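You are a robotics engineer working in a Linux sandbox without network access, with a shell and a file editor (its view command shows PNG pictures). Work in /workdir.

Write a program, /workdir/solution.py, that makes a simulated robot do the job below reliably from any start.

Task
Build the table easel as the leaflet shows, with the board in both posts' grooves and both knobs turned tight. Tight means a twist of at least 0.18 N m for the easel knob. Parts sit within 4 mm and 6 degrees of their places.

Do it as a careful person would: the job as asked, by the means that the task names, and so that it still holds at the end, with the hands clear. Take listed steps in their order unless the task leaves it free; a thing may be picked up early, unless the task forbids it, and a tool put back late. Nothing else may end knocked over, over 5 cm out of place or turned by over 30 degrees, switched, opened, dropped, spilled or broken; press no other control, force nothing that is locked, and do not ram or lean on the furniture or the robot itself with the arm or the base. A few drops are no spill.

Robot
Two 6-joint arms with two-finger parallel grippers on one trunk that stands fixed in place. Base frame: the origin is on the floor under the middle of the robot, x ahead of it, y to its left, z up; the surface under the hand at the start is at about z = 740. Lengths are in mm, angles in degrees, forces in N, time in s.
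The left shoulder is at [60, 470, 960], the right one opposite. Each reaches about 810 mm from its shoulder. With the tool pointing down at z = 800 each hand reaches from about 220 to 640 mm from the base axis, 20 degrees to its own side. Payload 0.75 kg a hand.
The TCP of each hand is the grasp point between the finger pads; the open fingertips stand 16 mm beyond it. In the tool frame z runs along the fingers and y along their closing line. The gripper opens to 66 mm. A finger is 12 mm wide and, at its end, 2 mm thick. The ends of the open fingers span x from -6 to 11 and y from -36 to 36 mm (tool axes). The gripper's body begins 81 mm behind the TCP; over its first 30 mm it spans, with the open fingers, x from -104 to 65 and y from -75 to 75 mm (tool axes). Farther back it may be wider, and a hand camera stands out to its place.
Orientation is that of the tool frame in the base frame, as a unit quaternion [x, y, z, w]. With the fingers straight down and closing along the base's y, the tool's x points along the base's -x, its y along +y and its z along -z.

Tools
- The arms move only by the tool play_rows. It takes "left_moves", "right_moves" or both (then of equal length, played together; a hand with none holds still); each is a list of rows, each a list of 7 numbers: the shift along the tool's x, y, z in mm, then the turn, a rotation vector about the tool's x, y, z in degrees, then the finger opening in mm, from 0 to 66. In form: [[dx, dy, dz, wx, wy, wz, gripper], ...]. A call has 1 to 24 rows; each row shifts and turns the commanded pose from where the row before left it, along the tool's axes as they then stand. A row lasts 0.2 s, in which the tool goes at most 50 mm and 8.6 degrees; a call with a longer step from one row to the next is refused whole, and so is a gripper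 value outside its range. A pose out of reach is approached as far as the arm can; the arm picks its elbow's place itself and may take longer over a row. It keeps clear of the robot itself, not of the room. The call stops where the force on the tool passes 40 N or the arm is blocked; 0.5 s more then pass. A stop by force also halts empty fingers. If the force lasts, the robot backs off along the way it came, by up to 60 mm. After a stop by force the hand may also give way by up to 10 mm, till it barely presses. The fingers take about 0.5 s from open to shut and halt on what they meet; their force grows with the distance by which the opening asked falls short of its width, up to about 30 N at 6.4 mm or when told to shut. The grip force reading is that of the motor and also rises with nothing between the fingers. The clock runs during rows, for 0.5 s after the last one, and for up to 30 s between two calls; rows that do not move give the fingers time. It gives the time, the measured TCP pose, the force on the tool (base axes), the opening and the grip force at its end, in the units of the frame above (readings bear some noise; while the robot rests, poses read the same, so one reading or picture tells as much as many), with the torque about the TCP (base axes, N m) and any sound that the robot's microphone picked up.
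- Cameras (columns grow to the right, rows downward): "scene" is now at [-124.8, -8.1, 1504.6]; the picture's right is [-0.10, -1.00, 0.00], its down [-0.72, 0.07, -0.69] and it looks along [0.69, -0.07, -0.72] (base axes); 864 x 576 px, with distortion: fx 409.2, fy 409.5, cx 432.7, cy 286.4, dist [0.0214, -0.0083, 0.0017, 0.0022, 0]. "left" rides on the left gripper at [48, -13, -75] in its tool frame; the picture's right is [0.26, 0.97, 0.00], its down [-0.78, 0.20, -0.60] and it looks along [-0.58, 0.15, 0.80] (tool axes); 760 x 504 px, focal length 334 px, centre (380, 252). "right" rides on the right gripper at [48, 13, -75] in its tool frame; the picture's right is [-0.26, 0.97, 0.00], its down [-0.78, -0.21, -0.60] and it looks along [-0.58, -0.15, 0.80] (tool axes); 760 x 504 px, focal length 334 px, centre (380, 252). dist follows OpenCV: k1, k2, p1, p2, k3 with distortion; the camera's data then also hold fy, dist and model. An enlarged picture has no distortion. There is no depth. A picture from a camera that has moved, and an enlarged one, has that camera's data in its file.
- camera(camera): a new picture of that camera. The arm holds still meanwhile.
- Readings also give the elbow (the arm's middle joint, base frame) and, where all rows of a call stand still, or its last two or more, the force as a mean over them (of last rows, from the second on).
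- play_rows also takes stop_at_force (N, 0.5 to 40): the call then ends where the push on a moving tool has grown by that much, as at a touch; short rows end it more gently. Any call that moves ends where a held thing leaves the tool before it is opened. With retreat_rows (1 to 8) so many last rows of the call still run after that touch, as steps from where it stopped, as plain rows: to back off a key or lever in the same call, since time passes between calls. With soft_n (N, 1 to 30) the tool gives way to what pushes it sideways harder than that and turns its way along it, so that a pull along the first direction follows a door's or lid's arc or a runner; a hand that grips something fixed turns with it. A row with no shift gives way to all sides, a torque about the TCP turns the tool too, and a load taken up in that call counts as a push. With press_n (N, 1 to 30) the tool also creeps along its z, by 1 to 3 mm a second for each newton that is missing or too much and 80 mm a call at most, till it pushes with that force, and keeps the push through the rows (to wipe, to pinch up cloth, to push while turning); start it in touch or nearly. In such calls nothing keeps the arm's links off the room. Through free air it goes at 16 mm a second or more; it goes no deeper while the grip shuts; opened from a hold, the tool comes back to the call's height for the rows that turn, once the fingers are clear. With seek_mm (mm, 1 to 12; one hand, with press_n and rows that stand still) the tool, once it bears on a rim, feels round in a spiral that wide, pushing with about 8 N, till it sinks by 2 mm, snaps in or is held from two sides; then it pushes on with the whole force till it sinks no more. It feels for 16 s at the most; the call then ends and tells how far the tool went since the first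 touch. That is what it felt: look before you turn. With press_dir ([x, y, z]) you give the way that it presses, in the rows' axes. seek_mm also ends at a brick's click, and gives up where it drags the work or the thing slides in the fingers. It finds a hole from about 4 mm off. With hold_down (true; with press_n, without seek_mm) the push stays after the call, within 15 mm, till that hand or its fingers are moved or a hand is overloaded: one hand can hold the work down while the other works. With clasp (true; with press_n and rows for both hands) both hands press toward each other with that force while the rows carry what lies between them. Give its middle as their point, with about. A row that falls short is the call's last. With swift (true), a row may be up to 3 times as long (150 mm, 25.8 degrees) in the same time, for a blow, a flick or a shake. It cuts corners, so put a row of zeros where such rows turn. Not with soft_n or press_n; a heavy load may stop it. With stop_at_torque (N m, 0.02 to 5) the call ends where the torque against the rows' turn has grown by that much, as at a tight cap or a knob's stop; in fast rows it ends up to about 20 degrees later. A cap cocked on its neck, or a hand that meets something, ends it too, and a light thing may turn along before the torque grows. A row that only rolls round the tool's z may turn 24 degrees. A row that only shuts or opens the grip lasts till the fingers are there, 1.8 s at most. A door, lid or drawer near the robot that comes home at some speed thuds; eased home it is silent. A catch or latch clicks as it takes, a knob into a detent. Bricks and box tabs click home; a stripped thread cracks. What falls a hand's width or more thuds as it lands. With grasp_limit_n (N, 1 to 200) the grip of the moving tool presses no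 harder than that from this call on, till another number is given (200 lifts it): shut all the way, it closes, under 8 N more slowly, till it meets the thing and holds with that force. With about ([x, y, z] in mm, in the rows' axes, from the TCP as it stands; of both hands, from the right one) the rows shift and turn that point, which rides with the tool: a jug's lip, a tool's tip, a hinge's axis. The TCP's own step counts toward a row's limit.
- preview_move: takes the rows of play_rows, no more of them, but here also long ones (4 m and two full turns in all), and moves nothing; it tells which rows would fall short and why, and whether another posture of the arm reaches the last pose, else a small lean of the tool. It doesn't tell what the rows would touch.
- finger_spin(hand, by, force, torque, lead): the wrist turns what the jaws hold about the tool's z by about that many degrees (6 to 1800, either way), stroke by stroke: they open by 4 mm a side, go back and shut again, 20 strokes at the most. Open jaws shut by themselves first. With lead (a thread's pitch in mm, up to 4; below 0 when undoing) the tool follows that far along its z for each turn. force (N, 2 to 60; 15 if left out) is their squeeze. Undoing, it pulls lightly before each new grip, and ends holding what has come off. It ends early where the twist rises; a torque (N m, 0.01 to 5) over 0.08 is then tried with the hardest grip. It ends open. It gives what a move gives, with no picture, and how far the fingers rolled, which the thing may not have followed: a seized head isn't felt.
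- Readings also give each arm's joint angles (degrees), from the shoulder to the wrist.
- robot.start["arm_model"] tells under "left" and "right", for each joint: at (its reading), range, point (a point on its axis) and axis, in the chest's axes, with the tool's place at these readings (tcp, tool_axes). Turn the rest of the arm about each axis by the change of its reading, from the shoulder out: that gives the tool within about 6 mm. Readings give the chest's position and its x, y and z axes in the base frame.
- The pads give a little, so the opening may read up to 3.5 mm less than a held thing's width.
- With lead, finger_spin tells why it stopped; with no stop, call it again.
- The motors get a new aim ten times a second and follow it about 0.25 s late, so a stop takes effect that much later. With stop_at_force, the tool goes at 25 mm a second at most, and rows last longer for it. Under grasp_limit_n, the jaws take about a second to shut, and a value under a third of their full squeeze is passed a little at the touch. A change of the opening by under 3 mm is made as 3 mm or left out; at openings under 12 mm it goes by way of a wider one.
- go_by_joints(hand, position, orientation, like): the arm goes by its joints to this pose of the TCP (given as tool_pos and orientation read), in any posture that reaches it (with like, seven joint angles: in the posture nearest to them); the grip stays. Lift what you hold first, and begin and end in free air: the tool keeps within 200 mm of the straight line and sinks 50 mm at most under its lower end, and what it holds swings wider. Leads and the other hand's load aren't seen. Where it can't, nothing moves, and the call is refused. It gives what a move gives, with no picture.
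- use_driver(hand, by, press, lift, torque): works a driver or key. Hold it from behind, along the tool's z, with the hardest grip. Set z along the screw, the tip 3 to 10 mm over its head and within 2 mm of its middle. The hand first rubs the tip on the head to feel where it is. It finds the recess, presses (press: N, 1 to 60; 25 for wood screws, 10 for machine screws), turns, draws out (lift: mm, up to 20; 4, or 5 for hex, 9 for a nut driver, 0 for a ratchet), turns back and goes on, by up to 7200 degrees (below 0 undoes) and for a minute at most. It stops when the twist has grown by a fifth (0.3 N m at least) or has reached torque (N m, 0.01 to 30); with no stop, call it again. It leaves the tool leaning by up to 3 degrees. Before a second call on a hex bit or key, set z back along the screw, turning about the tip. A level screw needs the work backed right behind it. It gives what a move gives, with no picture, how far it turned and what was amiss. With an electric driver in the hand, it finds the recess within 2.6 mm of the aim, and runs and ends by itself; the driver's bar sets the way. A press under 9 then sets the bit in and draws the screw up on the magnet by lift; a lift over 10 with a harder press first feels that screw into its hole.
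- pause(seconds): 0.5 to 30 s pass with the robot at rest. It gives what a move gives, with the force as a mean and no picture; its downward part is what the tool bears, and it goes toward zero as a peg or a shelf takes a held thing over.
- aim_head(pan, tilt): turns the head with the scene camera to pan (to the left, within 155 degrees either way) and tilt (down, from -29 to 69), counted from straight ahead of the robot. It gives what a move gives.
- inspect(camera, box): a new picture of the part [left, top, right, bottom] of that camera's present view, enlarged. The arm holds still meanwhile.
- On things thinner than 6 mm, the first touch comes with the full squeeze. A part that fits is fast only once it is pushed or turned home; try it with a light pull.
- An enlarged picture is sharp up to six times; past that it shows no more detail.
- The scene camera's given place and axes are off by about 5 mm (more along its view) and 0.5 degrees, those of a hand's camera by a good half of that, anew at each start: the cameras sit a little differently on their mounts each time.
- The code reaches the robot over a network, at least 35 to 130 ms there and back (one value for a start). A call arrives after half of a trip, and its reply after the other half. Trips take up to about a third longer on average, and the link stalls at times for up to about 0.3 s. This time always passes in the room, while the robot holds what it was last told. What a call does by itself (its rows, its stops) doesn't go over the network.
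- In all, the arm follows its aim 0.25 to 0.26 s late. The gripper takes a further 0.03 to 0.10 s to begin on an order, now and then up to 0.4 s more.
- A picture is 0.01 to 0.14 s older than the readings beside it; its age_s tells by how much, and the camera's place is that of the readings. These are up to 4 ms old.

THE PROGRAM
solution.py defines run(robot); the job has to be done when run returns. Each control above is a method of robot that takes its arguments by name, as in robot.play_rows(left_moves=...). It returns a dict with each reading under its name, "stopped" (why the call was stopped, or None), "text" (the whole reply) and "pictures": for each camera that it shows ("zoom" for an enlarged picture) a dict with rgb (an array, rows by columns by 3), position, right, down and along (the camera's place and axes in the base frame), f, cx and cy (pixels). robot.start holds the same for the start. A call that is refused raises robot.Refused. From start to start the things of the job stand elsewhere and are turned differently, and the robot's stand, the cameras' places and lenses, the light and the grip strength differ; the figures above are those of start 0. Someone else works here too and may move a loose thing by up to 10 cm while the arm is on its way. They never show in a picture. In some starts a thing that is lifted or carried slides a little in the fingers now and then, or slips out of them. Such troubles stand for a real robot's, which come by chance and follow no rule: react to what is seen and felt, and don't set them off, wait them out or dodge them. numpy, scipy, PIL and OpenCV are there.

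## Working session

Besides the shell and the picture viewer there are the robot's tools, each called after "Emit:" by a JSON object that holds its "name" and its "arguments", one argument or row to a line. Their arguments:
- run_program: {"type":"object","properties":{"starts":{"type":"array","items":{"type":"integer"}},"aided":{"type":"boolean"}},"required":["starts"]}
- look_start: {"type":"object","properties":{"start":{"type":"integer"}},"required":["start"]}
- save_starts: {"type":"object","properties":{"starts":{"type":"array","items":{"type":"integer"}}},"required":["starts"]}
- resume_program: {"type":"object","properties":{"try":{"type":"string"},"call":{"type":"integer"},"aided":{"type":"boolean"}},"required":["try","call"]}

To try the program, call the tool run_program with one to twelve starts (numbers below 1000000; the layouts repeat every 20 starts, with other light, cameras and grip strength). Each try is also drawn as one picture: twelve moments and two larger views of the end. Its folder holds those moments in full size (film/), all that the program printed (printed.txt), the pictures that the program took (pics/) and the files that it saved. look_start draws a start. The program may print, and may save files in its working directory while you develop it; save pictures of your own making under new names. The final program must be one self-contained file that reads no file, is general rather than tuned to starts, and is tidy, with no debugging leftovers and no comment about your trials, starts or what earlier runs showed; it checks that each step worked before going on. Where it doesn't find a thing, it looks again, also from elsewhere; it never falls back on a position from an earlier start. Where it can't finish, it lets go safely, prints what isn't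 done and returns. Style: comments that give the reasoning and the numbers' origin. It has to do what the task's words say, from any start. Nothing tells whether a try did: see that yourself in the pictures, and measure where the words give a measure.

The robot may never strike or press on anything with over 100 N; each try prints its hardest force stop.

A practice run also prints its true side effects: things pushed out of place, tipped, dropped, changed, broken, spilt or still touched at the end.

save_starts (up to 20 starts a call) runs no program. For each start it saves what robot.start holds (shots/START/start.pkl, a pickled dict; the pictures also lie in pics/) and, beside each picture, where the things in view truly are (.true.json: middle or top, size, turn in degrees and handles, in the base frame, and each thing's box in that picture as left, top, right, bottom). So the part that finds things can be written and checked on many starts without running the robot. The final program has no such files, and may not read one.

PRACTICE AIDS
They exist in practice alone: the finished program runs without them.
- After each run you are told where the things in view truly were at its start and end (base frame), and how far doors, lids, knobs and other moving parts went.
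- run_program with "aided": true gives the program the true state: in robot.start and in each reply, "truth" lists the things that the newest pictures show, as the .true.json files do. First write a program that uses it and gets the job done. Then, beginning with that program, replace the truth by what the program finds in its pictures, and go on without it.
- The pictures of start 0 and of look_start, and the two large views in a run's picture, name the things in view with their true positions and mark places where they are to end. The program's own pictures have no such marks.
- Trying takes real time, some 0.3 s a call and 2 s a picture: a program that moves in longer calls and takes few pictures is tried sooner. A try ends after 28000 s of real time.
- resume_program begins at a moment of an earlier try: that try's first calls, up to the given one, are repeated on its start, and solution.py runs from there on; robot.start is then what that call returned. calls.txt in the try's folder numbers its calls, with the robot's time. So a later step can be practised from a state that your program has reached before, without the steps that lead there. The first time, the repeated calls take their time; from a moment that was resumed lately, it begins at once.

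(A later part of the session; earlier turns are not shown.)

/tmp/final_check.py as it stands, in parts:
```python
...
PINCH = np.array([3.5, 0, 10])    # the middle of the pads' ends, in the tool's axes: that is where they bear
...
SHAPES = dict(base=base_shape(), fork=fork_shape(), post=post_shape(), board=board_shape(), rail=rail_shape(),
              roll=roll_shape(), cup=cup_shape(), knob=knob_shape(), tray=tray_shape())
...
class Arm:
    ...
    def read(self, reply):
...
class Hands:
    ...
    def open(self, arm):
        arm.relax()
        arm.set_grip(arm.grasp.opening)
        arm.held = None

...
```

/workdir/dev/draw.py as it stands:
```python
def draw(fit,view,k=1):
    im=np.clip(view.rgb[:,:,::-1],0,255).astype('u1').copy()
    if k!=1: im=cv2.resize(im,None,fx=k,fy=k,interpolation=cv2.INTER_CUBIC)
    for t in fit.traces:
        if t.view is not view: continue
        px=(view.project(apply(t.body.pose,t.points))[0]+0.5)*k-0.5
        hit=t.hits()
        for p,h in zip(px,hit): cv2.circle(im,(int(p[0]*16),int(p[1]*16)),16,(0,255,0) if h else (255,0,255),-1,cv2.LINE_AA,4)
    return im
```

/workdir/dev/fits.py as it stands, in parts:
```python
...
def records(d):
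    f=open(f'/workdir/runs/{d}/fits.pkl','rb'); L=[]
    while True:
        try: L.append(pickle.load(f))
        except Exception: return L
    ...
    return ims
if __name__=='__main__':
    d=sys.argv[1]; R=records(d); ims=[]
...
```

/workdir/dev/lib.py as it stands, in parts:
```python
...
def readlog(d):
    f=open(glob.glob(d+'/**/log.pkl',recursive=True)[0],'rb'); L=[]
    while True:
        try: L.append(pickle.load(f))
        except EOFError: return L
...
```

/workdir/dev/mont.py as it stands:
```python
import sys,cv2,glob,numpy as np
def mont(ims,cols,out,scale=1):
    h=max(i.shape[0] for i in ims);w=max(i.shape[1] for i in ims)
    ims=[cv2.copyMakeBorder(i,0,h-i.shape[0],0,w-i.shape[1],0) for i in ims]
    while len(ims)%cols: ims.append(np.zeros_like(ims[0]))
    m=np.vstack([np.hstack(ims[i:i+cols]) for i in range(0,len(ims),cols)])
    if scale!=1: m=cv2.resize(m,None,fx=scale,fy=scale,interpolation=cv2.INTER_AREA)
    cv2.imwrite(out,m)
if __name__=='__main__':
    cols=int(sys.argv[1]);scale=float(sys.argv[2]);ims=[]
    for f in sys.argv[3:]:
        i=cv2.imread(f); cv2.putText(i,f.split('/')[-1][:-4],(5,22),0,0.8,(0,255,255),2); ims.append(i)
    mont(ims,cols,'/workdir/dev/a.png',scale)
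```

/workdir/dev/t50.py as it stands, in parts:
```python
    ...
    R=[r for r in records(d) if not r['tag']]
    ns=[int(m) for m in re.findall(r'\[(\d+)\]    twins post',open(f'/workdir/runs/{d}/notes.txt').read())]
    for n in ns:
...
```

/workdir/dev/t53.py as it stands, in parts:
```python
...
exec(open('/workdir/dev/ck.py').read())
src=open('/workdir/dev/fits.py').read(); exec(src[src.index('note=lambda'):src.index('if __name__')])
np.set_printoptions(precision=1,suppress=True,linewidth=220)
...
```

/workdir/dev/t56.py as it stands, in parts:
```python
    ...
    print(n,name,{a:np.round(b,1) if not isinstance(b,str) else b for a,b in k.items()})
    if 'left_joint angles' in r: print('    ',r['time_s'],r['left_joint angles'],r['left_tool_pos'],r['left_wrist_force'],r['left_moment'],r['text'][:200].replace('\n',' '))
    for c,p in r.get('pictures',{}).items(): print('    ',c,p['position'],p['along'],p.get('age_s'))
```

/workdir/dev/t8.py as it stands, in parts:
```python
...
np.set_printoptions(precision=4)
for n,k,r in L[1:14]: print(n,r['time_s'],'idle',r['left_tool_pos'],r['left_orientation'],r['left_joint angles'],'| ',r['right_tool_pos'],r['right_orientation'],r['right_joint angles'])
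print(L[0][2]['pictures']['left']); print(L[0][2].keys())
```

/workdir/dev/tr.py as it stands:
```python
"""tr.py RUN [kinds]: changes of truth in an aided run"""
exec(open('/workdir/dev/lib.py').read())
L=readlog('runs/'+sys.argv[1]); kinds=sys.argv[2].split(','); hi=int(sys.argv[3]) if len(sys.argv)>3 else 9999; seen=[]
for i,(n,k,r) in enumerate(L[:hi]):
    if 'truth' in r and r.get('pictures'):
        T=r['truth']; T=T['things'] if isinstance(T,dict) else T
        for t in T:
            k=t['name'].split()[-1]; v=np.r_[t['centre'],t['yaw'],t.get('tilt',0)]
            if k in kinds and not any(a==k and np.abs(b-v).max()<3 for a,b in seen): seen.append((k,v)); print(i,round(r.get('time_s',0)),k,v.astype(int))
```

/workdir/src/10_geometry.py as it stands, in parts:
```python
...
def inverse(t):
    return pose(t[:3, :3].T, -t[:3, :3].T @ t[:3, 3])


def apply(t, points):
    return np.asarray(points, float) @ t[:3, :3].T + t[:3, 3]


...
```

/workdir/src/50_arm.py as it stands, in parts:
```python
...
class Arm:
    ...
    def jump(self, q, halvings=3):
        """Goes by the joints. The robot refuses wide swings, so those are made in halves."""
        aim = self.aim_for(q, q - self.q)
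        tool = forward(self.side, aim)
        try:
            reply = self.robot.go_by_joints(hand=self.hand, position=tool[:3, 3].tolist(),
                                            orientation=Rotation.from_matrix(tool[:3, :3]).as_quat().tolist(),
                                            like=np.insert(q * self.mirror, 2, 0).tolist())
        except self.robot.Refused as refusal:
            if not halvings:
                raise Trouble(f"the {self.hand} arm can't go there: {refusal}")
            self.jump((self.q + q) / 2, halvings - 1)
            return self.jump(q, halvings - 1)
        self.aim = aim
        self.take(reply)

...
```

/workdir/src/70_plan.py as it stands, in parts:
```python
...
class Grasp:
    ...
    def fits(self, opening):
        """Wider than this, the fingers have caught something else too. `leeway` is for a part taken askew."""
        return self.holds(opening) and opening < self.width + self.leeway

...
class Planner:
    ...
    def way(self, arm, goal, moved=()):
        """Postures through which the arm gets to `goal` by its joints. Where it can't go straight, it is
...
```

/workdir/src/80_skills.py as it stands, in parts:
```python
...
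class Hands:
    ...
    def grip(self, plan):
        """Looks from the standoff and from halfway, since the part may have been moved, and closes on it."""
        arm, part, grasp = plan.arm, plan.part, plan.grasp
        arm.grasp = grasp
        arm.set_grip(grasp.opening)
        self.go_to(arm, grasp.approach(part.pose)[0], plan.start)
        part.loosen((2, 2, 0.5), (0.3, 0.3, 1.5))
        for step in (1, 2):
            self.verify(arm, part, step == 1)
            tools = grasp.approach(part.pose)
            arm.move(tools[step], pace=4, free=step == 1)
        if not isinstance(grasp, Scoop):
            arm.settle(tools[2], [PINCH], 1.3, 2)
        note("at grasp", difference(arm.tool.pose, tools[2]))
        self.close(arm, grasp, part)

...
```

```bash
cd /workdir; grep -vE "REFUSED|nudge|rolled|cand" runs/028_start313/notes.txt | sed -n '62,92p;128,190p' | cut -c1-150
```

```text
[106]    seen [ 3.6   3.56 32.73] [ 13.74 -14.25  -0.06]
[109]    leaning [-1. -1.] 20 [-1.81  0.48 -2.31]
[111]    pushed 0 [-3.08 -7.4  22.42]
[112]    pressed [-3.15 -8.39 22.31]
[115]       fit   | [-0.55 -0.28 -0.53  0.07  0.02 -0.07] | 0.95 0.97
[115]    seen [-3.52 -8.85 31.73] [-0.78 -0.4  -0.7 ]
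[118]       fit   | [ 0.57  0.    0.32  0.05 -0.06  0.22] | 0.92 0.97
[118]    seen [ 3.94  3.81 35.  ] [ 14.12 -14.19  -0.  ]
[121]    leaning [-1. -1.] 20 [-1.89  2.68 -2.36]
[123]    pushed 1 [ 1.19 -5.63 21.06]
[124]    pressed [ 0.84 -6.11 17.15]
[126]       fit   | [-0.62 -0.22 -0.42  0.04  0.02  0.  ] | 0.92 0.97
[126]    seen [ 0.18 -0.3  16.66] [ 6.97 -0.45  0.  ]
[127]    slid [ 1.07 -7.32 15.24]
[129]       fit   | [-0.28 -0.21 -0.15  0.05  0.01 -0.06] | 1.00 0.98
[129]    seen [ 0.73 -0.15 15.87] [ 7.07 -0.12 -0.2 ]
[130]    pressed [ 0.79 -1.68 15.66]
[132]       fit   | [0.17 0.03 0.08 0.01 0.04 0.03] | 1.00 0.98
[132]    seen [ 0.68  0.11 16.04] [ 7.43 -0.08 -0.27]
[133]    slid [13.7  -7.37 34.72]
[135]       fit   | [-0.77 -0.01  0.93 -0.01  0.02 -0.01] | 0.98 0.96
[135]    seen [11.6  -4.49 35.43] [0.68 0.55 1.47]
[136]    pressed [12.91 -6.2  35.67]
[138]       fit  roll 0.62 | [-0.12 -0.08  0.01 -0.01 -0.01  0.04] | 0.98 0.95
[138]    seen [12.95 -6.34 35.73] [0.61 0.78 2.09]
[143]       fit astray roll 0.60 fork 0.14 | [-0.09 -0.41 -0.34  0.01 -0.05  0.02] | 0.90 0.84
[143]    refind fork True [ 6.04 13.12 22.48  0.02 -0.09  2.1 ] free 0.96
[143]       fit  roll 0.60 | [-0.09 -0.41 -0.28  0.02 -0.06  0.03] | 0.96 0.96
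[143]    twins fork [(415, 465), (58, 293)] False
[143] TROUBLE advance the fork lies otherwise than was thought 
[147]       fit   | | 0.93
[209]    seen [ 1.28  0.93 34.56] [ 13.87 -14.5   -0.57]
[212]    leaning [-1. -1.] 20 [ 0.22 -0.4   0.03]
[214]    pushed 0 [ 0.28 -4.02 20.06]
[215]    pressed [ 0.57 -3.92 19.67]
[217]       fit  knob 0.59 | [ 0.13 -0.35  0.63  0.   -0.07 -0.1 ] | 0.76 0.99
[217]    seen [ 0.17 -0.01 20.16] [ 3.07  0.13 -0.64]
[218]    urged [ 0.91 -0.94 19.58]
[219]    pressed [ 1.03 -1.56 19.57]
[221]       fit  knob 0.58 | [ 0.17 -0.21  0.1   0.05  0.01  0.01] | 0.79 0.99
[221]    seen [ 1.3  -0.14 19.66] [ 1.09 -0.24 -0.85]
[222]    urged [ 1.47 -1.28 19.79]
[223]    pressed [ 1.6  -1.69 19.74]
[225]       fit   | [-0.38 -0.02  0.06  0.01 -0.02 -0.03] | 0.86 1.00
[225]    seen [ 1.14 -0.28 19.77] [ 0.28 -0.44 -0.7 ]
[228]       fit   | [ 0.26  0.16  0.08  0.02  0.   -0.02] | 0.88 0.99
[228]    seen [ 1.77 -0.09 31.9 ] [ 0.55 -0.71 -0.5 ]
[231]       fit   | [-0.35 -0.23  0.05  0.03 -0.01  0.15] | 0.93 0.99
[231]    seen [ 3.82  3.04 32.18] [ 13.91 -14.01   0.01]
[233]    leaning [-1. -1.] 20 [-0.22  0.36 -0.64]
[235]    pushed 1 [-0.84 -5.71 20.81]
[236]    pressed [-0.55 -5.69 20.56]
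[238]       fit   | [ 0.05 -0.35  0.9   0.08  0.06 -0.06] | 0.90 0.99
[238]    seen [-0.91 -1.07 21.6 ] [ 4.09 -0.46 -0.03]
[241]       fit  knob 0.39 | [-0.04 -0.06 -0.26  0.   -0.04 -0.02] | 0.79 0.98
[241]    seen [-0.25 -0.58 29.52] [ 4.42 -0.77  0.17]
[244]       fit   | [ 0.08  0.09  0.39 -0.    0.07 -0.  ] | 0.88 0.99
[244]    seen [-0.56 -0.29 29.53] [-0.44 -0.03 -0.54]
[250]    settled [-0.16 -0.21 23.92]
[251]    pushed 2 [ 0.39 -0.54 20.34]
[252]    pressed [ 0.63 -0.39 20.13]
[254]       fit   | [-0.01 -0.12  0.09  0.   -0.02  0.  ] | 1.00 0.99
[254]    seen [ 0.71 -0.25 20.03] [ 0.28 -0.55 -0.78]
[255]    urged [ 0.78 -2.   19.97]
[256]    pressed [ 0.77 -1.96 19.82]
[258]       fit   | [-0.05  0.01  0.05  0.01 -0.02  0.02] | 1.00 1.00
[258]    seen [ 0.84  0.02 19.93] [ 2.25 -0.95 -0.95]
[259]    urged [ 0.51 -0.59 19.77]
[260]    pressed [ 0.56 -0.54 19.6 ]
[262]       fit   | [ 0.09 -0.01  0.18  0.   -0.03  0.02] | 1.00 1.00
[262]    seen [ 0.71 -0.2  19.85] [-0.   -0.98 -0.95]
[265]       fit   | [ 0.02 -0.    0.02  0.07  0.03 -0.07] | 0.86 0.99
[265]    seen [ 0.8  -0.03 31.  ] [ 0.12 -1.32 -0.85]
[268]       fit   | [ 0.23 -0.01  0.32  0.04 -0.03  0.04] | 1.00 0.99
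[268]    seen [-0.46 -2.76 34.76] [-14.    13.96   0.37]
[271]    leaning [0.99 1.01] 20 [ 4.25 -0.54  6.59]
[273]    pushed 3 [ 0.61 -3.23 21.88]
[274]    pressed [ 0.77 -3.42 21.71]
[277]       fit adrift post 0.61 post 0.57 | [-0.41 -0.15  0.68 -0.12 -0.14  0.  ] | 0.62 1.00
[278]    relocate left 75 1.0 [ 3.69 -2.27  1.54 -1.12  1.56 -0.81]
[278]       fit   | [-4.16  2.15 -0.76  0.59 -1.9   0.79] | 0.88 1.00
[278]    seen [-0.58 -2.95 29.88] [-1.41 -0.3  -1.49]
[281]       fit  board 0.24 | [ 0.8   0.01 -0.2   0.44  0.1   0.13] | 0.87 0.93
[281]    seen [-3.08  2.44 30.08] [14.07 14.4   0.19]
[281]    leaning [ 1. -1.] 20 [-0.2  -0.36  0.49]
[283]    pushed 4 [ 2.44 -4.42 15.92]
[285]       fit   | [-0.42 -0.28  0.79  0.16 -0.01  0.05] | 0.98 1.00
[285]    seen [-0.19  0.15 17.01] [3.16 0.3  0.31]
[286] STOPPED play_rows stopped in row 10 (left hand): the force on the tool passed its limit at 40 N (the readings are from after the stop); the comm
[286] TROUBLE advance the left arm was stopped: stopped in row 10 (left hand): the force on the tool passed its limit at 40 N (the readings are from a
[295]       fit  board 0.22 fork 0.65 cup 0.25 cup 0.29 | | 0.79
[296]    refind board True [19.51 -4.55 -2.08  0.18 -0.01 -0.1 ]  1.0
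[297]    refind cup True [ 8.93 -6.    1.    0.21 -0.07 -0.39]  0.95
[298]    refind cup True [ 8.49 -5.33  0.74  0.33 -0.   -0.25]  1.0
```

```bash
cd /workdir; cat > dev/t70.py <<'E'
"""the board's bite over time"""
s=open('/workdir/dev/fits.py').read(); exec(s[:s.index("if __name__")])
for d in sorted(glob.glob('/workdir/runs/02[5-8]_start*')):
    d=os.path.basename(d); out=[]
    try: R=records(d)
    except Exception: continue
    for r in R:
        if r['tag']: continue
        for n,s,l,p,pv in r['bodies']:
            if n=='board' and p is not None and r['bodies'][p][0]=='tool':
                x,y,z=apply(inverse(l),PINCH); ang=np.degrees(np.arctan2(*(inverse(l)[:3,2][[0,2]]*[1,-np.sign(z)])))
                out.append('%d:%.0f/%.1f/%.0f'%(r['n'],x,78-abs(z),ang))
    print(d,*out[:4],'..',*out[-1:])
E
python3 dev/t70.py
```

```text
027_start117 333:7/10.1/29 342:7/11.1/28 347:7/10.8/28 354:7/10.7/28 .. 375:8/11.0/28
027_start201 412:6/10.3/28 419:5/7.4/24 424:5/7.3/24 434:5/7.1/24 .. 452:4/7.0/24
027_start206 419:7/7.5/27 456:4/11.9/14 465:2/-3.4/-5 472:2/-4.4/-4 .. 576:2/10.4/17
027_start211 351:-23/10.4/27 358:-24/8.9/27 365:-24/9.2/27 375:-23/9.2/27 .. 412:-24/9.6/34
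027_start214 407:7/9.9/28 415:5/8.8/28 422:5/9.0/28 432:5/9.1/28 .. 453:6/9.9/28
027_start218 ..
027_start219 332:6/10.7/28 341:6/10.2/28 346:6/9.6/28 356:6/9.5/28 .. 380:6/10.0/28
027_start220 356:-21/10.4/27 364:-22/8.7/27 371:-22/9.4/27 381:-22/9.2/27 .. 402:-20/10.3/27
027_start222 331:-22/10.3/28 339:-21/8.8/28 343:-21/9.0/28 350:-21/9.1/28 .. 384:-21/9.8/28
027_start229 397:6/9.9/28 404:6/5.9/28 411:6/6.4/28 421:6/6.6/26 .. 508:12/7.3/35
027_start232 369:-9/11.5/27 379:-10/10.7/27 386:-10/10.2/27 396:-10/10.0/27 .. 420:-10/9.9/29
027_start237 316:-26/7.4/9 325:-28/3.8/8 330:-28/3.0/8 341:-28/2.7/7 .. 1534:-24/7.5/-1
028_start300 333:-21/9.3/28 340:-23/8.8/28 347:-22/8.5/28 355:-22/8.3/28 .. 379:-21/8.0/28
028_start303 386:6/10.3/28 395:5/9.9/28 402:5/9.3/28 412:5/9.2/28 .. 433:6/9.6/30
028_start304 337:-8/10.3/28 344:-8/10.0/28 351:-8/9.8/28 356:-8/9.6/28 .. 377:-9/9.1/28
028_start305 389:-7/10.2/28 396:-7/9.8/28 403:-7/9.8/28 413:-8/9.8/28 .. 449:-7/9.9/31
028_start307 341:6/7.7/27 348:5/2.1/27 352:5/2.1/27 362:5/1.9/27 .. 380:5/2.1/27
028_start308 380:6/7.5/28 .. 380:6/7.5/28
028_start310 393:-8/9.5/27 399:-9/5.8/27 406:-8/5.3/27 417:-8/5.2/27 .. 451:-8/5.1/27
028_start313 586:6/10.3/28 593:9/11.3/27 600:9/11.1/27 610:9/11.0/27 .. 631:9/11.7/27
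028_start315 400:6/9.7/28 407:5/8.7/28 414:6/9.1/28 424:6/9.3/28 .. 445:8/9.8/28
028_start316 395:-22/9.4/28 402:-20/7.7/28 406:-20/6.8/28 413:-20/5.6/36 .. 524:-21/7.6/112
028_start317 362:7/10.3/28 371:5/9.0/28 378:5/8.6/28 388:5/8.4/28 .. 412:6/9.1/28
028_start318 ..
```

```bash
cd /workdir; cat > dev/t71.py <<'E'
"""the board's bite against the way it was carried"""
s=open('/workdir/dev/fits.py').read(); exec(s[:s.index("if __name__")])
for d in sorted(glob.glob('/workdir/runs/02[2-8]_start*')):
    d=os.path.basename(d); out=[]
    try: R=records(d); L=readlog('runs/'+d)
    except Exception: continue
    for r in R:
        if r['tag']: continue
        for n,s,l,p,pv in r['bodies']:
            if n=='board' and p is not None and r['bodies'][p][0]=='tool':
                x,y,z=apply(inverse(l),PINCH); out.append((r['n'],78-abs(z),l))
    if not out: continue
    a=out[0][0]; b=out[1][0] if len(out)>1 and out[1][0]<a+12 else a+6
    com=out[0][2][:3,3]-PINCH; way=[]; ts=[]
    for n,k,r in L[a-4:b]:
        if 'left_tool_pos' in r and n in('go_by_joints','play_rows'):
            Rm=Rotation.from_quat(r['left_orientation']).as_matrix(); t=np.cross(com,Rm.T@-Z)
            way.append('%.0f/%.0f'%(np.hypot(t[0],t[2]),t[1])); ts.append(r['time_s']); F=r['left_gripper_force'] if len(way)==1 else F
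    print(d,'%.1f -> %.1f'%(out[0][1],out[1][1] if len(out)>1 else 0),'F',F,'t %.0f'%(ts[-1]-ts[1]),*way)
E
python3 dev/t71.py; sed -n 275,320p src/70_plan.py
```

```text
022_start62 10.4 -> 10.3 F 0.0 t 14 57/8 57/8 57/8 66/-5 6/-50 3/5 1/7
022_start63 10.1 -> 9.4 F 0.3 t 21 57/7 58/6 58/7 58/7 59/2 61/3 60/14 52/26 5/4 5/4
022_start64 11.0 -> 10.2 F 0.1 t 13 58/6 58/5 58/6 66/-8 4/-53 5/5 2/7
022_start65 10.9 -> 10.8 F 0.1 t 13 56/3 56/3 56/4 3/59 2/6 2/5
022_start68 10.6 -> 9.8 F 0.0 t 20 62/13 62/13 62/13 63/12 63/9 62/19 54/33 4/21 3/20
022_start69 11.0 -> 10.9 F 0.4 t 15 54/6 54/6 54/7 64/12 2/57 5/3 1/1
022_start70 10.3 -> 10.8 F 0.0 t 15 57/2 57/2 57/2 65/-10 4/-49 3/8 4/10
022_start71 11.0 -> 6.7 F 0.1 t 15 60/8 60/8 60/8 68/-9 2/-44 4/22 0/23
022_start73 8.2 -> 2.4 F 0.1 t 13 57/5 58/5 57/5 66/14 4/58 2/4 3/3
022_start77 9.1 -> 8.0 F 1.1 t 15 67/6 67/6 67/6 64/-10 59/18 39/40 2/25 3/26
023_start86 10.8 -> 10.7 F 0.0 t 16 62/10 63/9 62/10 61/-19 64/-12 65/3 51/33 4/20 2/20
023_start92 10.5 -> 9.8 F 0.1 t 15 57/-4 58/-4 58/-4 58/-4 4/53 4/-3 1/-5
023_start95 10.2 -> 10.2 F 0.0 t 20 57/3 58/3 58/3 59/13 9/67 28/61 53/42 3/9 2/8
023_start99 11.9 -> 11.4 F 0.1 t 14 62/15 62/15 62/15 60/-15 63/3 50/33 3/25 0/26
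024_start100 9.5 -> 9.3 F 32.9 t 15 58/15 57/14 59/-19 69/-4 69/13 61/31 2/23
024_start102 10.4 -> 8.8 F 0.1 t 14 56/9 57/8 57/8 66/-5 6/-50 3/4 1/6
024_start103 10.7 -> 9.9 F 0.1 t 15 54/-7 55/-7 55/-8 67/2 3/56 7/-3 5/-5
024_start104 10.9 -> 10.4 F 0.3 t 14 57/5 58/5 58/6 66/-8 3/-52 5/5 2/6
024_start105 10.7 -> 9.5 F 0.1 t 14 57/5 57/5 57/5 66/-8 4/-50 3/6 1/9
024_start107 10.5 -> 10.5 F 0.0 t 14 59/6 59/6 59/6 66/-8 5/-52 5/5 2/7
024_start108 10.5 -> 10.5 F 0.1 t 19 61/12 62/12 62/13 63/12 62/2 64/6 62/19 54/32 3/18 3/18
024_start110 8.4 -> 4.4 F 0.1 t 14 58/-2 58/-2 58/-2 67/10 4/51 4/-7 4/-9
024_start113 10.1 -> 9.7 F 0.1 t 14 55/2 55/2 55/2 63/-10 1/-46 1/11 4/13
024_start116 10.4 -> 9.2 F 0.1 t 14 60/11 61/10 61/10 69/-7 3/-43 3/19 2/22
024_start118 10.6 -> 9.7 F 0.2 t 14 59/12 60/12 60/12 3/-42 4/21 1/23
027_start117 10.1 -> 11.1 F 0.2 t 17 60/6 60/6 60/6 60/14 12/67 23/64 48/47 2/6 0/6
027_start201 10.3 -> 7.4 F 0.0 t 14 54/-0 55/-0 55/-1 65/7 7/58 5/8 0/6
027_start206 7.5 -> 11.9 F 0.0 t 16 57/4 58/4 58/4 59/13 60/13 60/13 60/13 60/13
027_start211 10.4 -> 8.9 F 0.4 t 14 60/8 61/8 61/7 68/-10 2/-44 5/23 0/23
027_start214 9.9 -> 8.8 F 0.0 t 15 57/3 58/3 57/3 60/3 32/50 54/27 0/8 1/7
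027_start219 10.7 -> 10.2 F 0.3 t 18 55/1 56/1 55/1 56/11 12/66 25/63 49/45 2/5 1/3
027_start220 10.4 -> 8.7 F 0.0 t 13 58/10 58/10 58/10 65/2 0/-43 16/-11 3/23 0/23
027_start222 10.3 -> 8.8 F 33.2 t 13 58/12 58/12 59/-19 68/-2 67/15 58/33 2/20
027_start229 9.9 -> 5.9 F 0.6 t 13 55/6 56/6 55/6 63/8 4/58 3/1 1/2
027_start232 11.5 -> 10.7 F 0.0 t 23 55/-4 56/-4 56/-4 58/13 42/51 8/67 27/61 51/42 1/-5 1/-7
027_start237 7.4 -> 3.8 F 0.0 t 22 69/6 69/6 69/7 69/8 69/-5 58/-15 57/-21 1/27 1/27
028_start300 9.3 -> 8.8 F 32.8 t 9 59/10 59/9 68/-7 0/-44 4/22 1/22
028_start303 10.3 -> 9.9 F 0.0 t 22 55/1 55/0 55/-0 58/16 11/66 25/62 50/46 6/10 5/9
028_start304 10.3 -> 10.0 F 0.0 t 13 58/5 58/5 58/5 67/-8 3/-53 6/5 2/6
028_start305 10.2 -> 9.8 F 24.3 t 10 57/4 57/3 66/-8 2/-52 4/7 2/8
028_start307 7.7 -> 2.1 F 0.2 t 12 57/2 57/2 57/1 64/5 5/61 5/8 3/8
028_start308 7.5 -> 0.0 F 0.0 t 19 55/3 55/3 56/2 58/20 44/55 8/70 28/64 29/64
028_start310 9.5 -> 5.8 F 0.6 t 13 57/-2 57/-2 56/-2 2/49 2/-9 3/-10
028_start313 10.3 -> 11.3 F 0.0 t 12 55/6 56/7 55/7 61/11 2/56 2/4 4/3
028_start315 9.7 -> 8.7 F 0.1 t 16 55/5 55/5 56/5 56/5 1/61 6/8 2/7
028_start316 9.4 -> 7.7 F 0.1 t 13 61/10 62/10 61/10 70/-8 3/-44 4/19 2/21
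028_start317 10.3 -> 9.0 F 0.1 t 18 60/6 60/6 60/6 60/14 11/67 24/64 48/46 3/6 1/6

    def way(self, arm, goal, moved=()):
        """Postures through which the arm gets to `goal` by its joints. Where it can't go straight, it is
        raised at the shoulder or folded at the elbow on the way; failing that, detours are drawn by lot.
        The way keeps 25 mm from everything. Its ends have less, and it leaves them as steeply as it can.
        `moved` lists the other arm and its posture, if that arm goes first."""
        obstacles = self.obstacles(arm, [arm.held, *(body for other, _ in moved for body in other.bodies)])
        for other, q in moved:
            obstacles += hand_at(other, other.model(q), other.opening) + limbs_at(other, q)
        outposts = np.r_[[PINCH], apply(arm.held.local, arm.held.shape.corners) if arm.held else np.zeros((0, 3))]

        def room_at(q):
            tool = arm.model(q)
            load = [(arm.held.shape, tool @ arm.held.local)] if arm.held else []
            return clearance(hand_at(arm, tool, arm.opening) + limbs_at(arm, q) + load, obstacles, 25)

        ends = [(apply(arm.model(q), outposts), room_at(q)) for q in (arm.q, goal)]
        known = {}

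        def free(a, b, slack, slope):
            count = int(np.abs(b - a) @ (10, 10, 8, 5, 6, 3) / 22) + 2     # mm that the hand goes for a degree
            for share in sorted(np.arange(1, count + 1) / count, key=lambda s: abs(s - 0.5)):
                q = a + (b - a) * share
                if q.tobytes() not in known:
                    inside = np.all((q > JOINT_LOW) & (q < JOINT_HIGH))
                    known[q.tobytes()] = room_at(q) if inside else -np.inf, apply(arm.model(q), outposts)
                room, points = known[q.tobytes()]
                if all(room < min(25, at_end - 1.5 + slope * max(0, np.linalg.norm(points - end, axis=1).max() - slack))
                       for end, at_end in ends):
                    return False
            return True

        def escapes(q):
            """Straight up, and straight back along the fingers and then up."""
            tool = arm.model(q)
            runs = [[shift(0, 0, 70) @ tool], [shift(0, 0, 15) @ tool @ shift(0, 0, -60)]]
            return [[]] + [run for run in (arm.trace(run, q) for run in runs) if run]

        lifts = [size * np.array(way) for size in (7, 14, 24, 36) for way in ((0, -1, 0, 0, 1, 0), (0, -1.3, 0.8, 0, 0.5, 0))]
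        detours = []
        for out, back in itertools.product(escapes(arm.q), escapes(goal)):
            a, b = [arm.q, *out][-1], [goal, *back][-1]
            middles = [[]] + [vias for lift in lifts for vias in ([a + lift], [b + lift], [a + lift, b + lift])]
            middles += [[a + u, (a + b) / 2 + lifts[-1] + self.lot.normal(0, (15, 10, 15, 30, 25, 30)), b + v]
                        for u, v in self.lot.choice(lifts, (8, 2))]
            detours += [[arm.q, *out, *vias, *back, goal] for vias in middles]
```

```bash
cd /workdir; cat > dev/t72.py <<'E'
"""slides of all parts in the fingers: at the lift / in transit"""
s=open('/workdir/dev/fits.py').read(); exec(s[:s.index("if __name__")])
import re
for d in sorted(glob.glob('/workdir/runs/02[78]_start*')):
    d=os.path.basename(d); out=[]
    try: R=[r for r in records(d) if not r['tag']]
    except Exception: continue
    for l in open(f'/workdir/runs/{d}/notes.txt'):
        if 'lifted' in l:
            n=int(l[1:l.index(']')]); v=[float(x) for x in l[l.rindex('[')+1:l.rindex(']')].split()]
            H=[(b[0],b[2]) for r in R if n<=r['n']<n+14 for b in r['bodies'] if b[0] in SHAPES and b[3] is not None and r['bodies'][b[3]][0]=='tool']
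            if len(H)>1:
                p=apply(inverse(H[0][1]),PINCH); m=np.linalg.norm(apply(H[1][1],p)-PINCH)
                out.append('%s %.0f/%.0f'%(H[0][0][:2],np.hypot(v[0],v[2]),m))
    print(d[9:],*out[:14])
E
python3 dev/t72.py
```

```text
117 fo 0/0 fo 1/0 ro 1/0 po 1/2 po 3/2 po 2/1 bo 1/1 ra 1/1 kn 1/0 kn 0/0 cu 1/0 cu 1/0
201 fo 0/1 fo 2/1 ro 1/0 po 1/1 po 2/1 po 2/0 bo 0/3 ra 1/1 kn 0/0 kn 1/0 cu 1/4 cu 2/2
206 fo 0/0 fo 0/3 ro 2/0 po 1/0 po 1/0 po 1/1 bo 1/15 bo 0/2 ra 1/0 kn 1/0 kn 1/0 cu 2/0 cu 1/1
211 fo 0/1 fo 1/0 ro 0/0 po 1/0 po 1/0 po 1/0 bo 0/2 ra 2/1 kn 1/0 kn 3/0 cu 0/0 cu 2/1
214 fo 1/0 fo 1/0 ro 1/1 po 1/1 po 1/1 po 3/2 bo 1/2 ra 3/1 kn 1/1 kn 0/0 cu 1/0 cu 1/1
218 fo 1/1
219 fo 0/1 fo 1/0 ro 1/0 po 0/1 po 1/1 po 1/1 bo 0/1 ra 2/1 kn 1/0 kn 1/0 cu 2/1 cu 2/0
220 fo 1/0 fo 1/0 ro 0/0 po 1/0 po 1/0 po 1/1 bo 2/2 ra 2/1 kn 1/0 kn 1/0
222 fo 0/0 fo 0/0 ro 1/0 po 1/1 po 1/0 po 1/0 bo 1/2 ra 3/0 kn 2/0 kn 1/0 cu 2/0 cu 0/1 cu 1/0
229 fo 1/1 fo 0/0 ro 1/1 po 2/1 po 1/1 po 2/1 bo 1/4 ra 2/1 kn 1/0 kn 0/0 cu 0/0 cu 1/0
232 fo 1/1 fo 1/0 ro 1/1 po 1/1 po 1/1 po 1/1 bo 1/1 ra 1/1 kn 1/1 kn 1/0 cu 1/1 cu 1/0
237 fo 1/0 fo 1/0 ro 1/1 po 1/1 po 2/1 bo 4/4 bo 1/2 bo 1/1
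300 fo 1/4 fo 10/3 ro 1/1 po 2/1 po 1/0 po 1/2 bo 2/2 ra 1/0 kn 1/1 kn 0/0 cu 0/0 cu 1/0
303 fo 0/1 fo 0/1 ro 0/0 po 1/2 po 2/3 po 0/0 bo 0/1 ra 0/0 kn 1/0 kn 2/0 cu 1/6 cu 1/0
304 fo 1/0 fo 6/2 ro 2/1 po 0/1 po 2/3 po 1/0 bo 0/0 ra 0/1 kn 0/0 kn 1/0 cu 2/1 cu 1/1
305 fo 1/0 fo 2/0 ro 1/0 po 2/1 po 1/3 po 1/0 bo 1/1 ra 1/1 kn 0/0 kn 1/0 cu 0/0 cu 1/0
307 fo 1/0 fo 1/0 ro 1/0 po 2/1 po 2/1 po 2/0 bo 3/6 ra 2/0 kn 1/0 kn 1/0 cu 1/0 cu 0/0
308 fo 0/1 fo 0/1 ro 1/0 po 1/1 po 2/0 po 1/0
310 fo 0/2 fo 1/0 ro 1/0 po 2/0 po 1/1 po 1/0 bo 1/4 ra 1/0 kn 1/0 kn 1/1 cu 1/0 cu 1/0
313 fo 1/0 fo 2/1 fo 1/0 fo 1/0 ro 2/0 po 0/1 po 1/0 bo 1/3 ra 0/0 kn 1/0 kn 4/0 cu 1/0 cu 2/0
315 fo 0/0 fo 1/0 ro 1/0 po 2/1 po 2/1 po 2/0 bo 1/1 ra 1/1 kn 1/0 kn 0/0 cu 0/0 cu 1/0
316 fo 0/10 fo 1/0 ro 1/0 po 1/0 po 1/1 po 2/1 bo 1/2
317 fo 0/0 fo 1/0 ro 0/0 po 1/1 po 2/4 po 1/0 bo 1/2 ra 1/3 kn 1/0 kn 2/1 cu 1/0 cu 1/0
318 fo 1/2
```

```bash
cd /workdir; cat > dev/t73.py <<'E'
"""the scoop's geometry against the bite"""
s=open('/workdir/dev/fits.py').read(); exec(s[:s.index("if __name__")])
def world(r,k):
    n,s,l,p,pv=r['bodies'][k]; return l if p is None else world(r,p)@l
rows=[]
for d in sorted(glob.glob('/workdir/runs/02[2-8]_start*')):
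    d=os.path.basename(d)
    try: R=[r for r in records(d) if not r['tag']]; L=readlog('runs/'+d)
    except Exception: continue
    for i,r in enumerate(R):
        k=[k for k,b in enumerate(r['bodies']) if b[0]=='board' and b[3] is not None and r['bodies'][b[3]][0]=='tool']
        if k:
            l=r['bodies'][k[0]][2]; x,y,z=apply(inverse(l),PINCH); bite=78-abs(z)
            p=R[i-1]; kb=[k for k,b in enumerate(p['bodies']) if b[0]=='board'][0]; Bp=world(p,kb)
            T=world(r,r['bodies'][k[0]][3]); slope=np.degrees(np.arccos(abs(T[2,1])))
            notes=open(f'/workdir/runs/{d}/notes.txt').read().split('\n'); j=[j for j,t in enumerate(notes) if t.startswith('[%d] lifted'%r['n'])][0]
            ag=[t for t in notes[:j] if 'at grasp' in t][-1].split('grasp')[1]; cl=[t for t in notes[:j] if 'closed' in t][-1].split()[2]
            v=[float(x) for x in ag.strip()[1:-1].split()]
            m=[q for q in L[r['n']-8:r['n']] if q[0]=='play_rows']; F=m[-3][2]['left_wrist_force']
            TT=[t for q in L[:r['n']-5] if 'truth' in q[2] for t in (q[2]['truth']['things'] if isinstance(q[2]['truth'],dict) else q[2]['truth']) if 'board' in t['name']]
            rows.append((bite,d,round(slope),np.round(v[:3],1),cl,F,round(Bp[2,3],1),np.round(Bp[:3,3]-TT[-1]['centre'],1) if TT else ''))
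            break
for r in sorted(rows,key=lambda r:r[0]): print('%.1f'%r[0],*r[1:])
E
python3 dev/t73.py; grep -n "def finger_shape" -A22 src/20_shapes.py; grep -n "RESTS" -A10 src/20_shapes.py | head -30
```

```text
7.4 027_start237 27 [ 1.4 -0.9  1.9] 4.7 [-0.6, 0.9, 1.2] 758.3 [-5.8  5.1  0.3]
7.5 028_start308 37 [ 0.1 -1.3 -0.4] 5.4 [0.4, -1.3, -1.2] 758.2 [  8.2 -10.5   0.2]
7.5 027_start206 37 [-0.7 -0.5  0.7] 7.4 [-1.5, 1.4, -0.3] 759.2 [ 6.5 -0.7  1.2]
7.7 028_start307 37 [-0.4 -1.   1. ] 7.6 [-0.9, -0.3, -0.7] 758.6 [-2.3 11.5  0.6]
8.2 022_start73 32 [ 0.1 -1.1  0.5] 6.5 [2.9, -2.9, -1.8] 757.9 [-6.4  4.4 -0.1]
8.4 024_start110 32 [-0.4  1.  -0.6] 7.2 [-0.3, 0.7, -1.7] 758.3 [-5.7  3.4  0.3]
9.1 022_start77 27 [ 0.7 -0.9  2.2] 5.8 [0.3, 0.4, 3.3] 759.0 [ 4.4 -0.7  1. ]
9.3 028_start300 32 [-0.1  2.  -0.6] 8.5 [0.3, 1.7, -1.3] 759.1 [1.1 1.6 1.1]
9.4 028_start316 33 [-0.   1.7  0.1] 8.4 [-0.6, 1.3, 0.3] 758.7 [-1.6 -1.4  0.7]
9.5 024_start100 36 [-0.6 -0.4 -0. ] 10.2 [-1.1, 2.8, 0.1] 759.0 [-9.7 -3.4  1. ]
9.5 028_start310 33 [-0.  -1.3 -0.6] 8.2 [4.1, -4.1, -2.7] 759.1 [3.7 2.9 1.1]
9.7 028_start315 37 [0.8 0.4 0.4] 9.5 [1.7, -3.6, -3.4] 759.0 [-0.6 16.   1. ]
9.9 027_start214 33 [-1.6  1.  -0.4] 8.4 [-2.3, 2.7, -1.6] 758.3 [ 0.5 -8.8  0.3]
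9.9 027_start229 32 [-0.4 -0.1  0.8] 7.9 [-0.8, 0.0, 0.2] 758.2 [6.4 4.5 0.2]
10.1 027_start117 33 [-1.   1.5 -1.8] 8.1 [-0.1, -0.8, -2.3] 758.3 [ 9.5 -4.7  0.3]
10.1 024_start113 33 [ 0.8  0.4 -0.6] 9.4 [1.3, -1.3, -1.5] 758.7 [-2.3  4.9  0.7]
10.1 022_start63 32 [ 0.8  0.1 -0.3] 8.1 [1.2, -0.8, -0.9] 758.7 [5.6 3.7 0.7]
10.2 023_start95 33 [-0.8  2.1 -1. ] 8.5 [-1.3, 1.4, -1.3] 758.8 [ 0.7 10.5  0.8]
10.2 028_start305 33 [-1.3  0.5 -1.3] 9.1 [-2.7, 3.9, 0.0] 758.8 [8.1 3.6 0.8]
10.3 022_start70 32 [-0.3 -1.  -0.1] 8.5 [1.6, -0.4, -3.0] 758.4 [ 16.4 -11.1   0.4]
10.3 028_start304 33 [-0.8  0.4 -0.5] 8.2 [0.2, -0.5, -1.6] 758.2 [-0.1  2.9  0.2]
10.3 027_start222 33 [-0.8  0.1 -0.8] 8.4 [0.8, -0.3, -1.8] 758.2 [ 3.7 -8.5  0.2]
10.3 027_start201 33 [ 0.4 -1.  -0.6] 8.2 [0.1, 0.7, -1.4] 757.7 [-14.1   2.9  -0.3]
10.3 028_start317 32 [-0.   0.   0.9] 7.8 [1.0, -0.5, 1.3] 758.8 [1.3 6.1 0.8]
10.3 028_start313 33 [-1.4  1.6 -1.8] 8.4 [-1.1, 2.1, -3.0] 758.7 [-0.2 -1.   0.7]
10.3 028_start303 37 [ 0.2 -0.1  0.1] 9.4 [0.5, -1.4, -1.9] 758.0 [ 0.  -3.6 -0. ]
10.4 027_start211 32 [0.6 0.  0.1] 8.2 [-0.4, 0.9, 0.2] 758.3 [ 2.8 -1.3  0.3]
10.4 024_start102 32 [ 0.3  1.1 -0.8] 7.6 [1.4, -2.1, -3.5] 757.9 [-11.8  -3.1  -0.1]
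10.4 022_start62 33 [-0.7 -0.  -0. ] 8.0 [1.0, -0.8, -1.1] 759.2 [ 2.7 -8.5  1.2]
10.4 024_start116 32 [-0.4  0.1 -0.8] 8.3 [-1.3, 2.4, 1.4] 757.9 [ 3.2  2.8 -0.1]
10.4 027_start220 33 [-0.4  0.4 -0.3] 9.4 [-0.5, 0.7, -1.8] 758.7 [-3.1  0.8  0.7]
10.5 024_start108 29 [ 0.2  0.5 -0.5] 7.0 [-1.4, 1.5, -2.0] 758.2 [6.9 5.2 0.2]
10.5 024_start107 30 [-1.3  1.1 -1.8] 7.5 [0.4, 0.5, -1.0] 758.9 [ 2.4 -0.   0.9]
10.5 023_start92 33 [-0.1  2.8 -1.4] 8.5 [-0.4, 0.6, -1.2] 760.0 [-0.1 -1.6  2. ]
10.6 024_start118 32 [-0.6  0.3 -0.3] 7.6 [-3.8, 3.6, 1.4] 757.7 [ 1.6  5.2 -0.3]
10.6 022_start68 30 [ 0.5 -1.8 -0.4] 6.8 [1.3, -2.5, -2.4] 758.2 [10.7 -1.2  0.2]
10.7 024_start103 36 [-0.5  1.4 -0.5] 9.9 [-3.0, 3.4, -0.8] 759.2 [-1.1  9.6  1.2]
10.7 024_start105 32 [-0.4 -0.6 -1.2] 8.6 [-0.5, -0.5, -1.5] 758.3 [-5.  -3.2  0.3]
10.7 027_start219 33 [ 0.2 -0.9 -1. ] 8.1 [1.0, -2.1, -2.7] 758.7 [4.3 2.5 0.7]
10.8 023_start86 29 [ 1.6  1.  -0.4] 6.5 [-0.4, 1.1, -1.6] 758.9 [3.4 3.3 0.9]
10.9 024_start104 33 [ 0.9 -0.5 -1. ] 8.3 [-1.2, 2.4, 1.8] 758.2 [ 8.1 -4.7  0.2]
10.9 022_start65 33 [-1.   0.6 -0.6] 8.6 [-0.4, 0.5, -1.7] 759.2 [-2.4 -1.8  1.2]
11.0 022_start64 32 [-0.2  0.  -0.7] 8.4 [-0.5, -0.1, -1.1] 759.1 [1.9 2.5 1.1]
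11.0 022_start71 33 [-0.6  0.4 -0.9] 8.8 [-1.3, 3.2, -0.5] 758.3 [  4.3 -11.8   0.3]
11.0 022_start69 33 [ 0.1  1.  -0. ] 8.2 [-0.5, 1.5, 1.2] 757.7 [-7.4 -3.1 -0.3]
11.5 027_start232 33 [ 0.4 -1.1  0.3] 8.6 [2.2, -0.7, -1.6] 758.4 [-6.5  5.6  0.4]
11.9 023_start99 27 [-0.4 -0.5 -1.5] 6.3 [0.7, -2.1, -4.7] 759.1 [-3.6  5.9  1.1]
217:def finger_shape(side):
218-    """In the tool's axes, from the inner face at the tip. The faces part toward the root."""
219-    def section(xs, ys, z):
220-        return np.array([(xs[0], ys[0], z), (xs[0], ys[1], z), (xs[1], ys[1], z), (xs[1], ys[0], z)]) * (1, side, 1)
221-
222-    tip, neck = section((-1.5, 8.5), (0, 1.8), FINGER_TIP), section((-11.7, 14.7), (2.7, 14.5), -14)
223-    knee, root = section((-30, 28), (8, 28), -45), section((-22, 22), (8, 28), -79)
224-    s = Shape("black")
225-    normals = [unit(np.cross(tip[(k + 1) % 4] - tip[k], neck[k] - tip[k])) for k in range(4)]
226-    normals = [n * np.sign(n @ (tip[k] - np.r_[tip, neck].mean(0))) for k, n in enumerate(normals)]
227-    for k in range(4):
228-        s.edge(tip[k], tip[(k + 1) % 4], [normals[k], Z])
229-        s.edge(tip[k], neck[k], [normals[k], normals[k - 1]])
230-    s.solids = [Solid(np.r_[tip, neck]), Solid(np.r_[neck, knee, root])]
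231-    return s.finish(creases=False)
232-
233-
234-def palm_shape(side):
235-    """The fingers' slide, their motor, a bracket, the camera and the wrist, in the tool's axes."""
236-    return block_shape(cuboid((-38, 33), (-75, 75), (-104, -79)), cuboid((-38, 15), (-22, 22), (-140, -104)),
237-                       cuboid((-114, -37), (-24, 24), (-144, -102)),
238-                       cuboid((41, 66), (-13 * side - 14, -13 * side + 14), (-98, -76)),
239-                       cuboid((-30, 30), (-30, 30), (-215, -140)))
```

```bash
cd /workdir; python3 - <<'E'
exec(open('/workdir/dev/lib.py').read())
L=readlog('runs/028_start313')
for i in list(range(264,275))+list(range(278,289)):
    n,k,r=L[i]
    if 'left_tool_pos' in r and n in('play_rows','go_by_joints'): print(i,n,len(k.get('left_moves',[])),r['time_s'],r['left_tool_pos'],r['left_wrist_force'],r['left_joint angles'],str(r.get('stopped'))[:30])
E
python3 dev/tr.py 028_start313 board,tray,base,cup 300; python3 dev/fits.py 028_start313 268 278 285
```

```text
266 play_rows 18 437.0 [423.5, 105.1, 832.9] [-0.9, -0.2, -0.5] [27.6, 60.4, 0.0, 101.9, -51.5, -97.5, 28.6] None
269 play_rows 8 439.7 [424.2, 104.5, 833.7] [-3.7, 1.7, 5.6] [27.6, 60.7, 0.0, 101.3, -51.6, -97.8, 28.6] None
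270 play_rows 9 442.1 [423.9, 104.6, 833.6] [1.5, -0.4, 1.6] [27.6, 60.7, 0.0, 101.3, -51.7, -97.9, 28.6] None
271 play_rows 8 444.4 [425.0, 104.9, 834.1] [0.1, 0.9, 4.1] [27.6, 60.7, 0.0, 101.3, -51.3, -97.9, 28.5] None
272 play_rows 24 449.9 [419.6, 100.3, 830.1] [2.0, -4.4, 1.4] [27.3, 59.1, 0.0, 101.7, -55.3, -93.9, 24.7] None
273 play_rows 24 455.3 [413.3, 91.7, 826.6] [-3.0, 2.5, 9.8] [27.9, 54.3, 0.0, 105.0, -58.0, -84.9, 17.0] None
274 play_rows 12 458.3 [413.6, 92.0, 826.3] [-4.0, 3.9, 13.5] [27.9, 54.7, 0.0, 104.8, -57.8, -85.4, 17.0] None
279 play_rows 18 466.5 [419.9, 81.9, 836.2] [-0.2, 0.9, 1.4] [28.9, 44.6, 0.0, 106.9, -64.9, -66.7, 40.9] None
282 play_rows 24 472.6 [418.5, 81.3, 826.1] [-1.8, 1.0, 10.0] [28.9, 50.0, 0.0, 105.6, -60.0, -74.6, 29.4] None
283 play_rows 20 477.2 [415.7, 90.2, 820.3] [-1.7, 0.2, 7.2] [28.3, 54.9, 0.0, 104.9, -56.6, -84.0, 16.9] None
286 play_rows 11 480.1 [424.9, 91.5, 829.9] [-1.2, 2.2, 3.5] [27.8, 58.1, 0.0, 100.9, -55.3, -90.4, 16.3] stopped in row 10 (left hand):
287 go_by_joints 0 481.0 [424.9, 91.6, 830.0] [0.6, 0.5, 0.4] [27.8, 58.1, 0.0, 100.9, -55.3, -90.4, 16.3] None
288 play_rows 3 482.2 [424.9, 91.5, 830.1] [-0.2, 0.5, -0.5] [27.8, 58.1, 0.0, 100.9, -55.3, -90.4, 16.3] None
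0 0 base [445 -27 755   9   0]
0 0 cup [334 360 771 -84   0]
0 0 cup [341 288 771 -84   0]
0 0 board [498 277 758 -84   0]
0 0 tray [439 270 748 -84   0]
0 0 tray [ 430 -369  752  -93    0]
78 0 base [338 -22 755 -90   0]
276 0 cup [336 364 771 -84   0]
276 0 cup [342 292 771 -84   0]
276 0 board [507 277 758 -85   0]
276 0 tray [441 275 748 -84   0]
284 0 base [341 -24 755 -90   0]
295 0 cup [343 355 771 -83   0]
295 0 cup [351 282 771 -82   0]
295 0 board [516 272 758 -84   0]
295 0 tray [450 268 748 -83   0]
268 base 0.99 fork 0.95 finger 0.80 finger 0.66 board 1.00
278 base 0.82 fork 0.96 fork 1.00 finger 0.69 finger 0.86
285 base 0.98 fork 0.84 finger 0.69 finger 1.00
```

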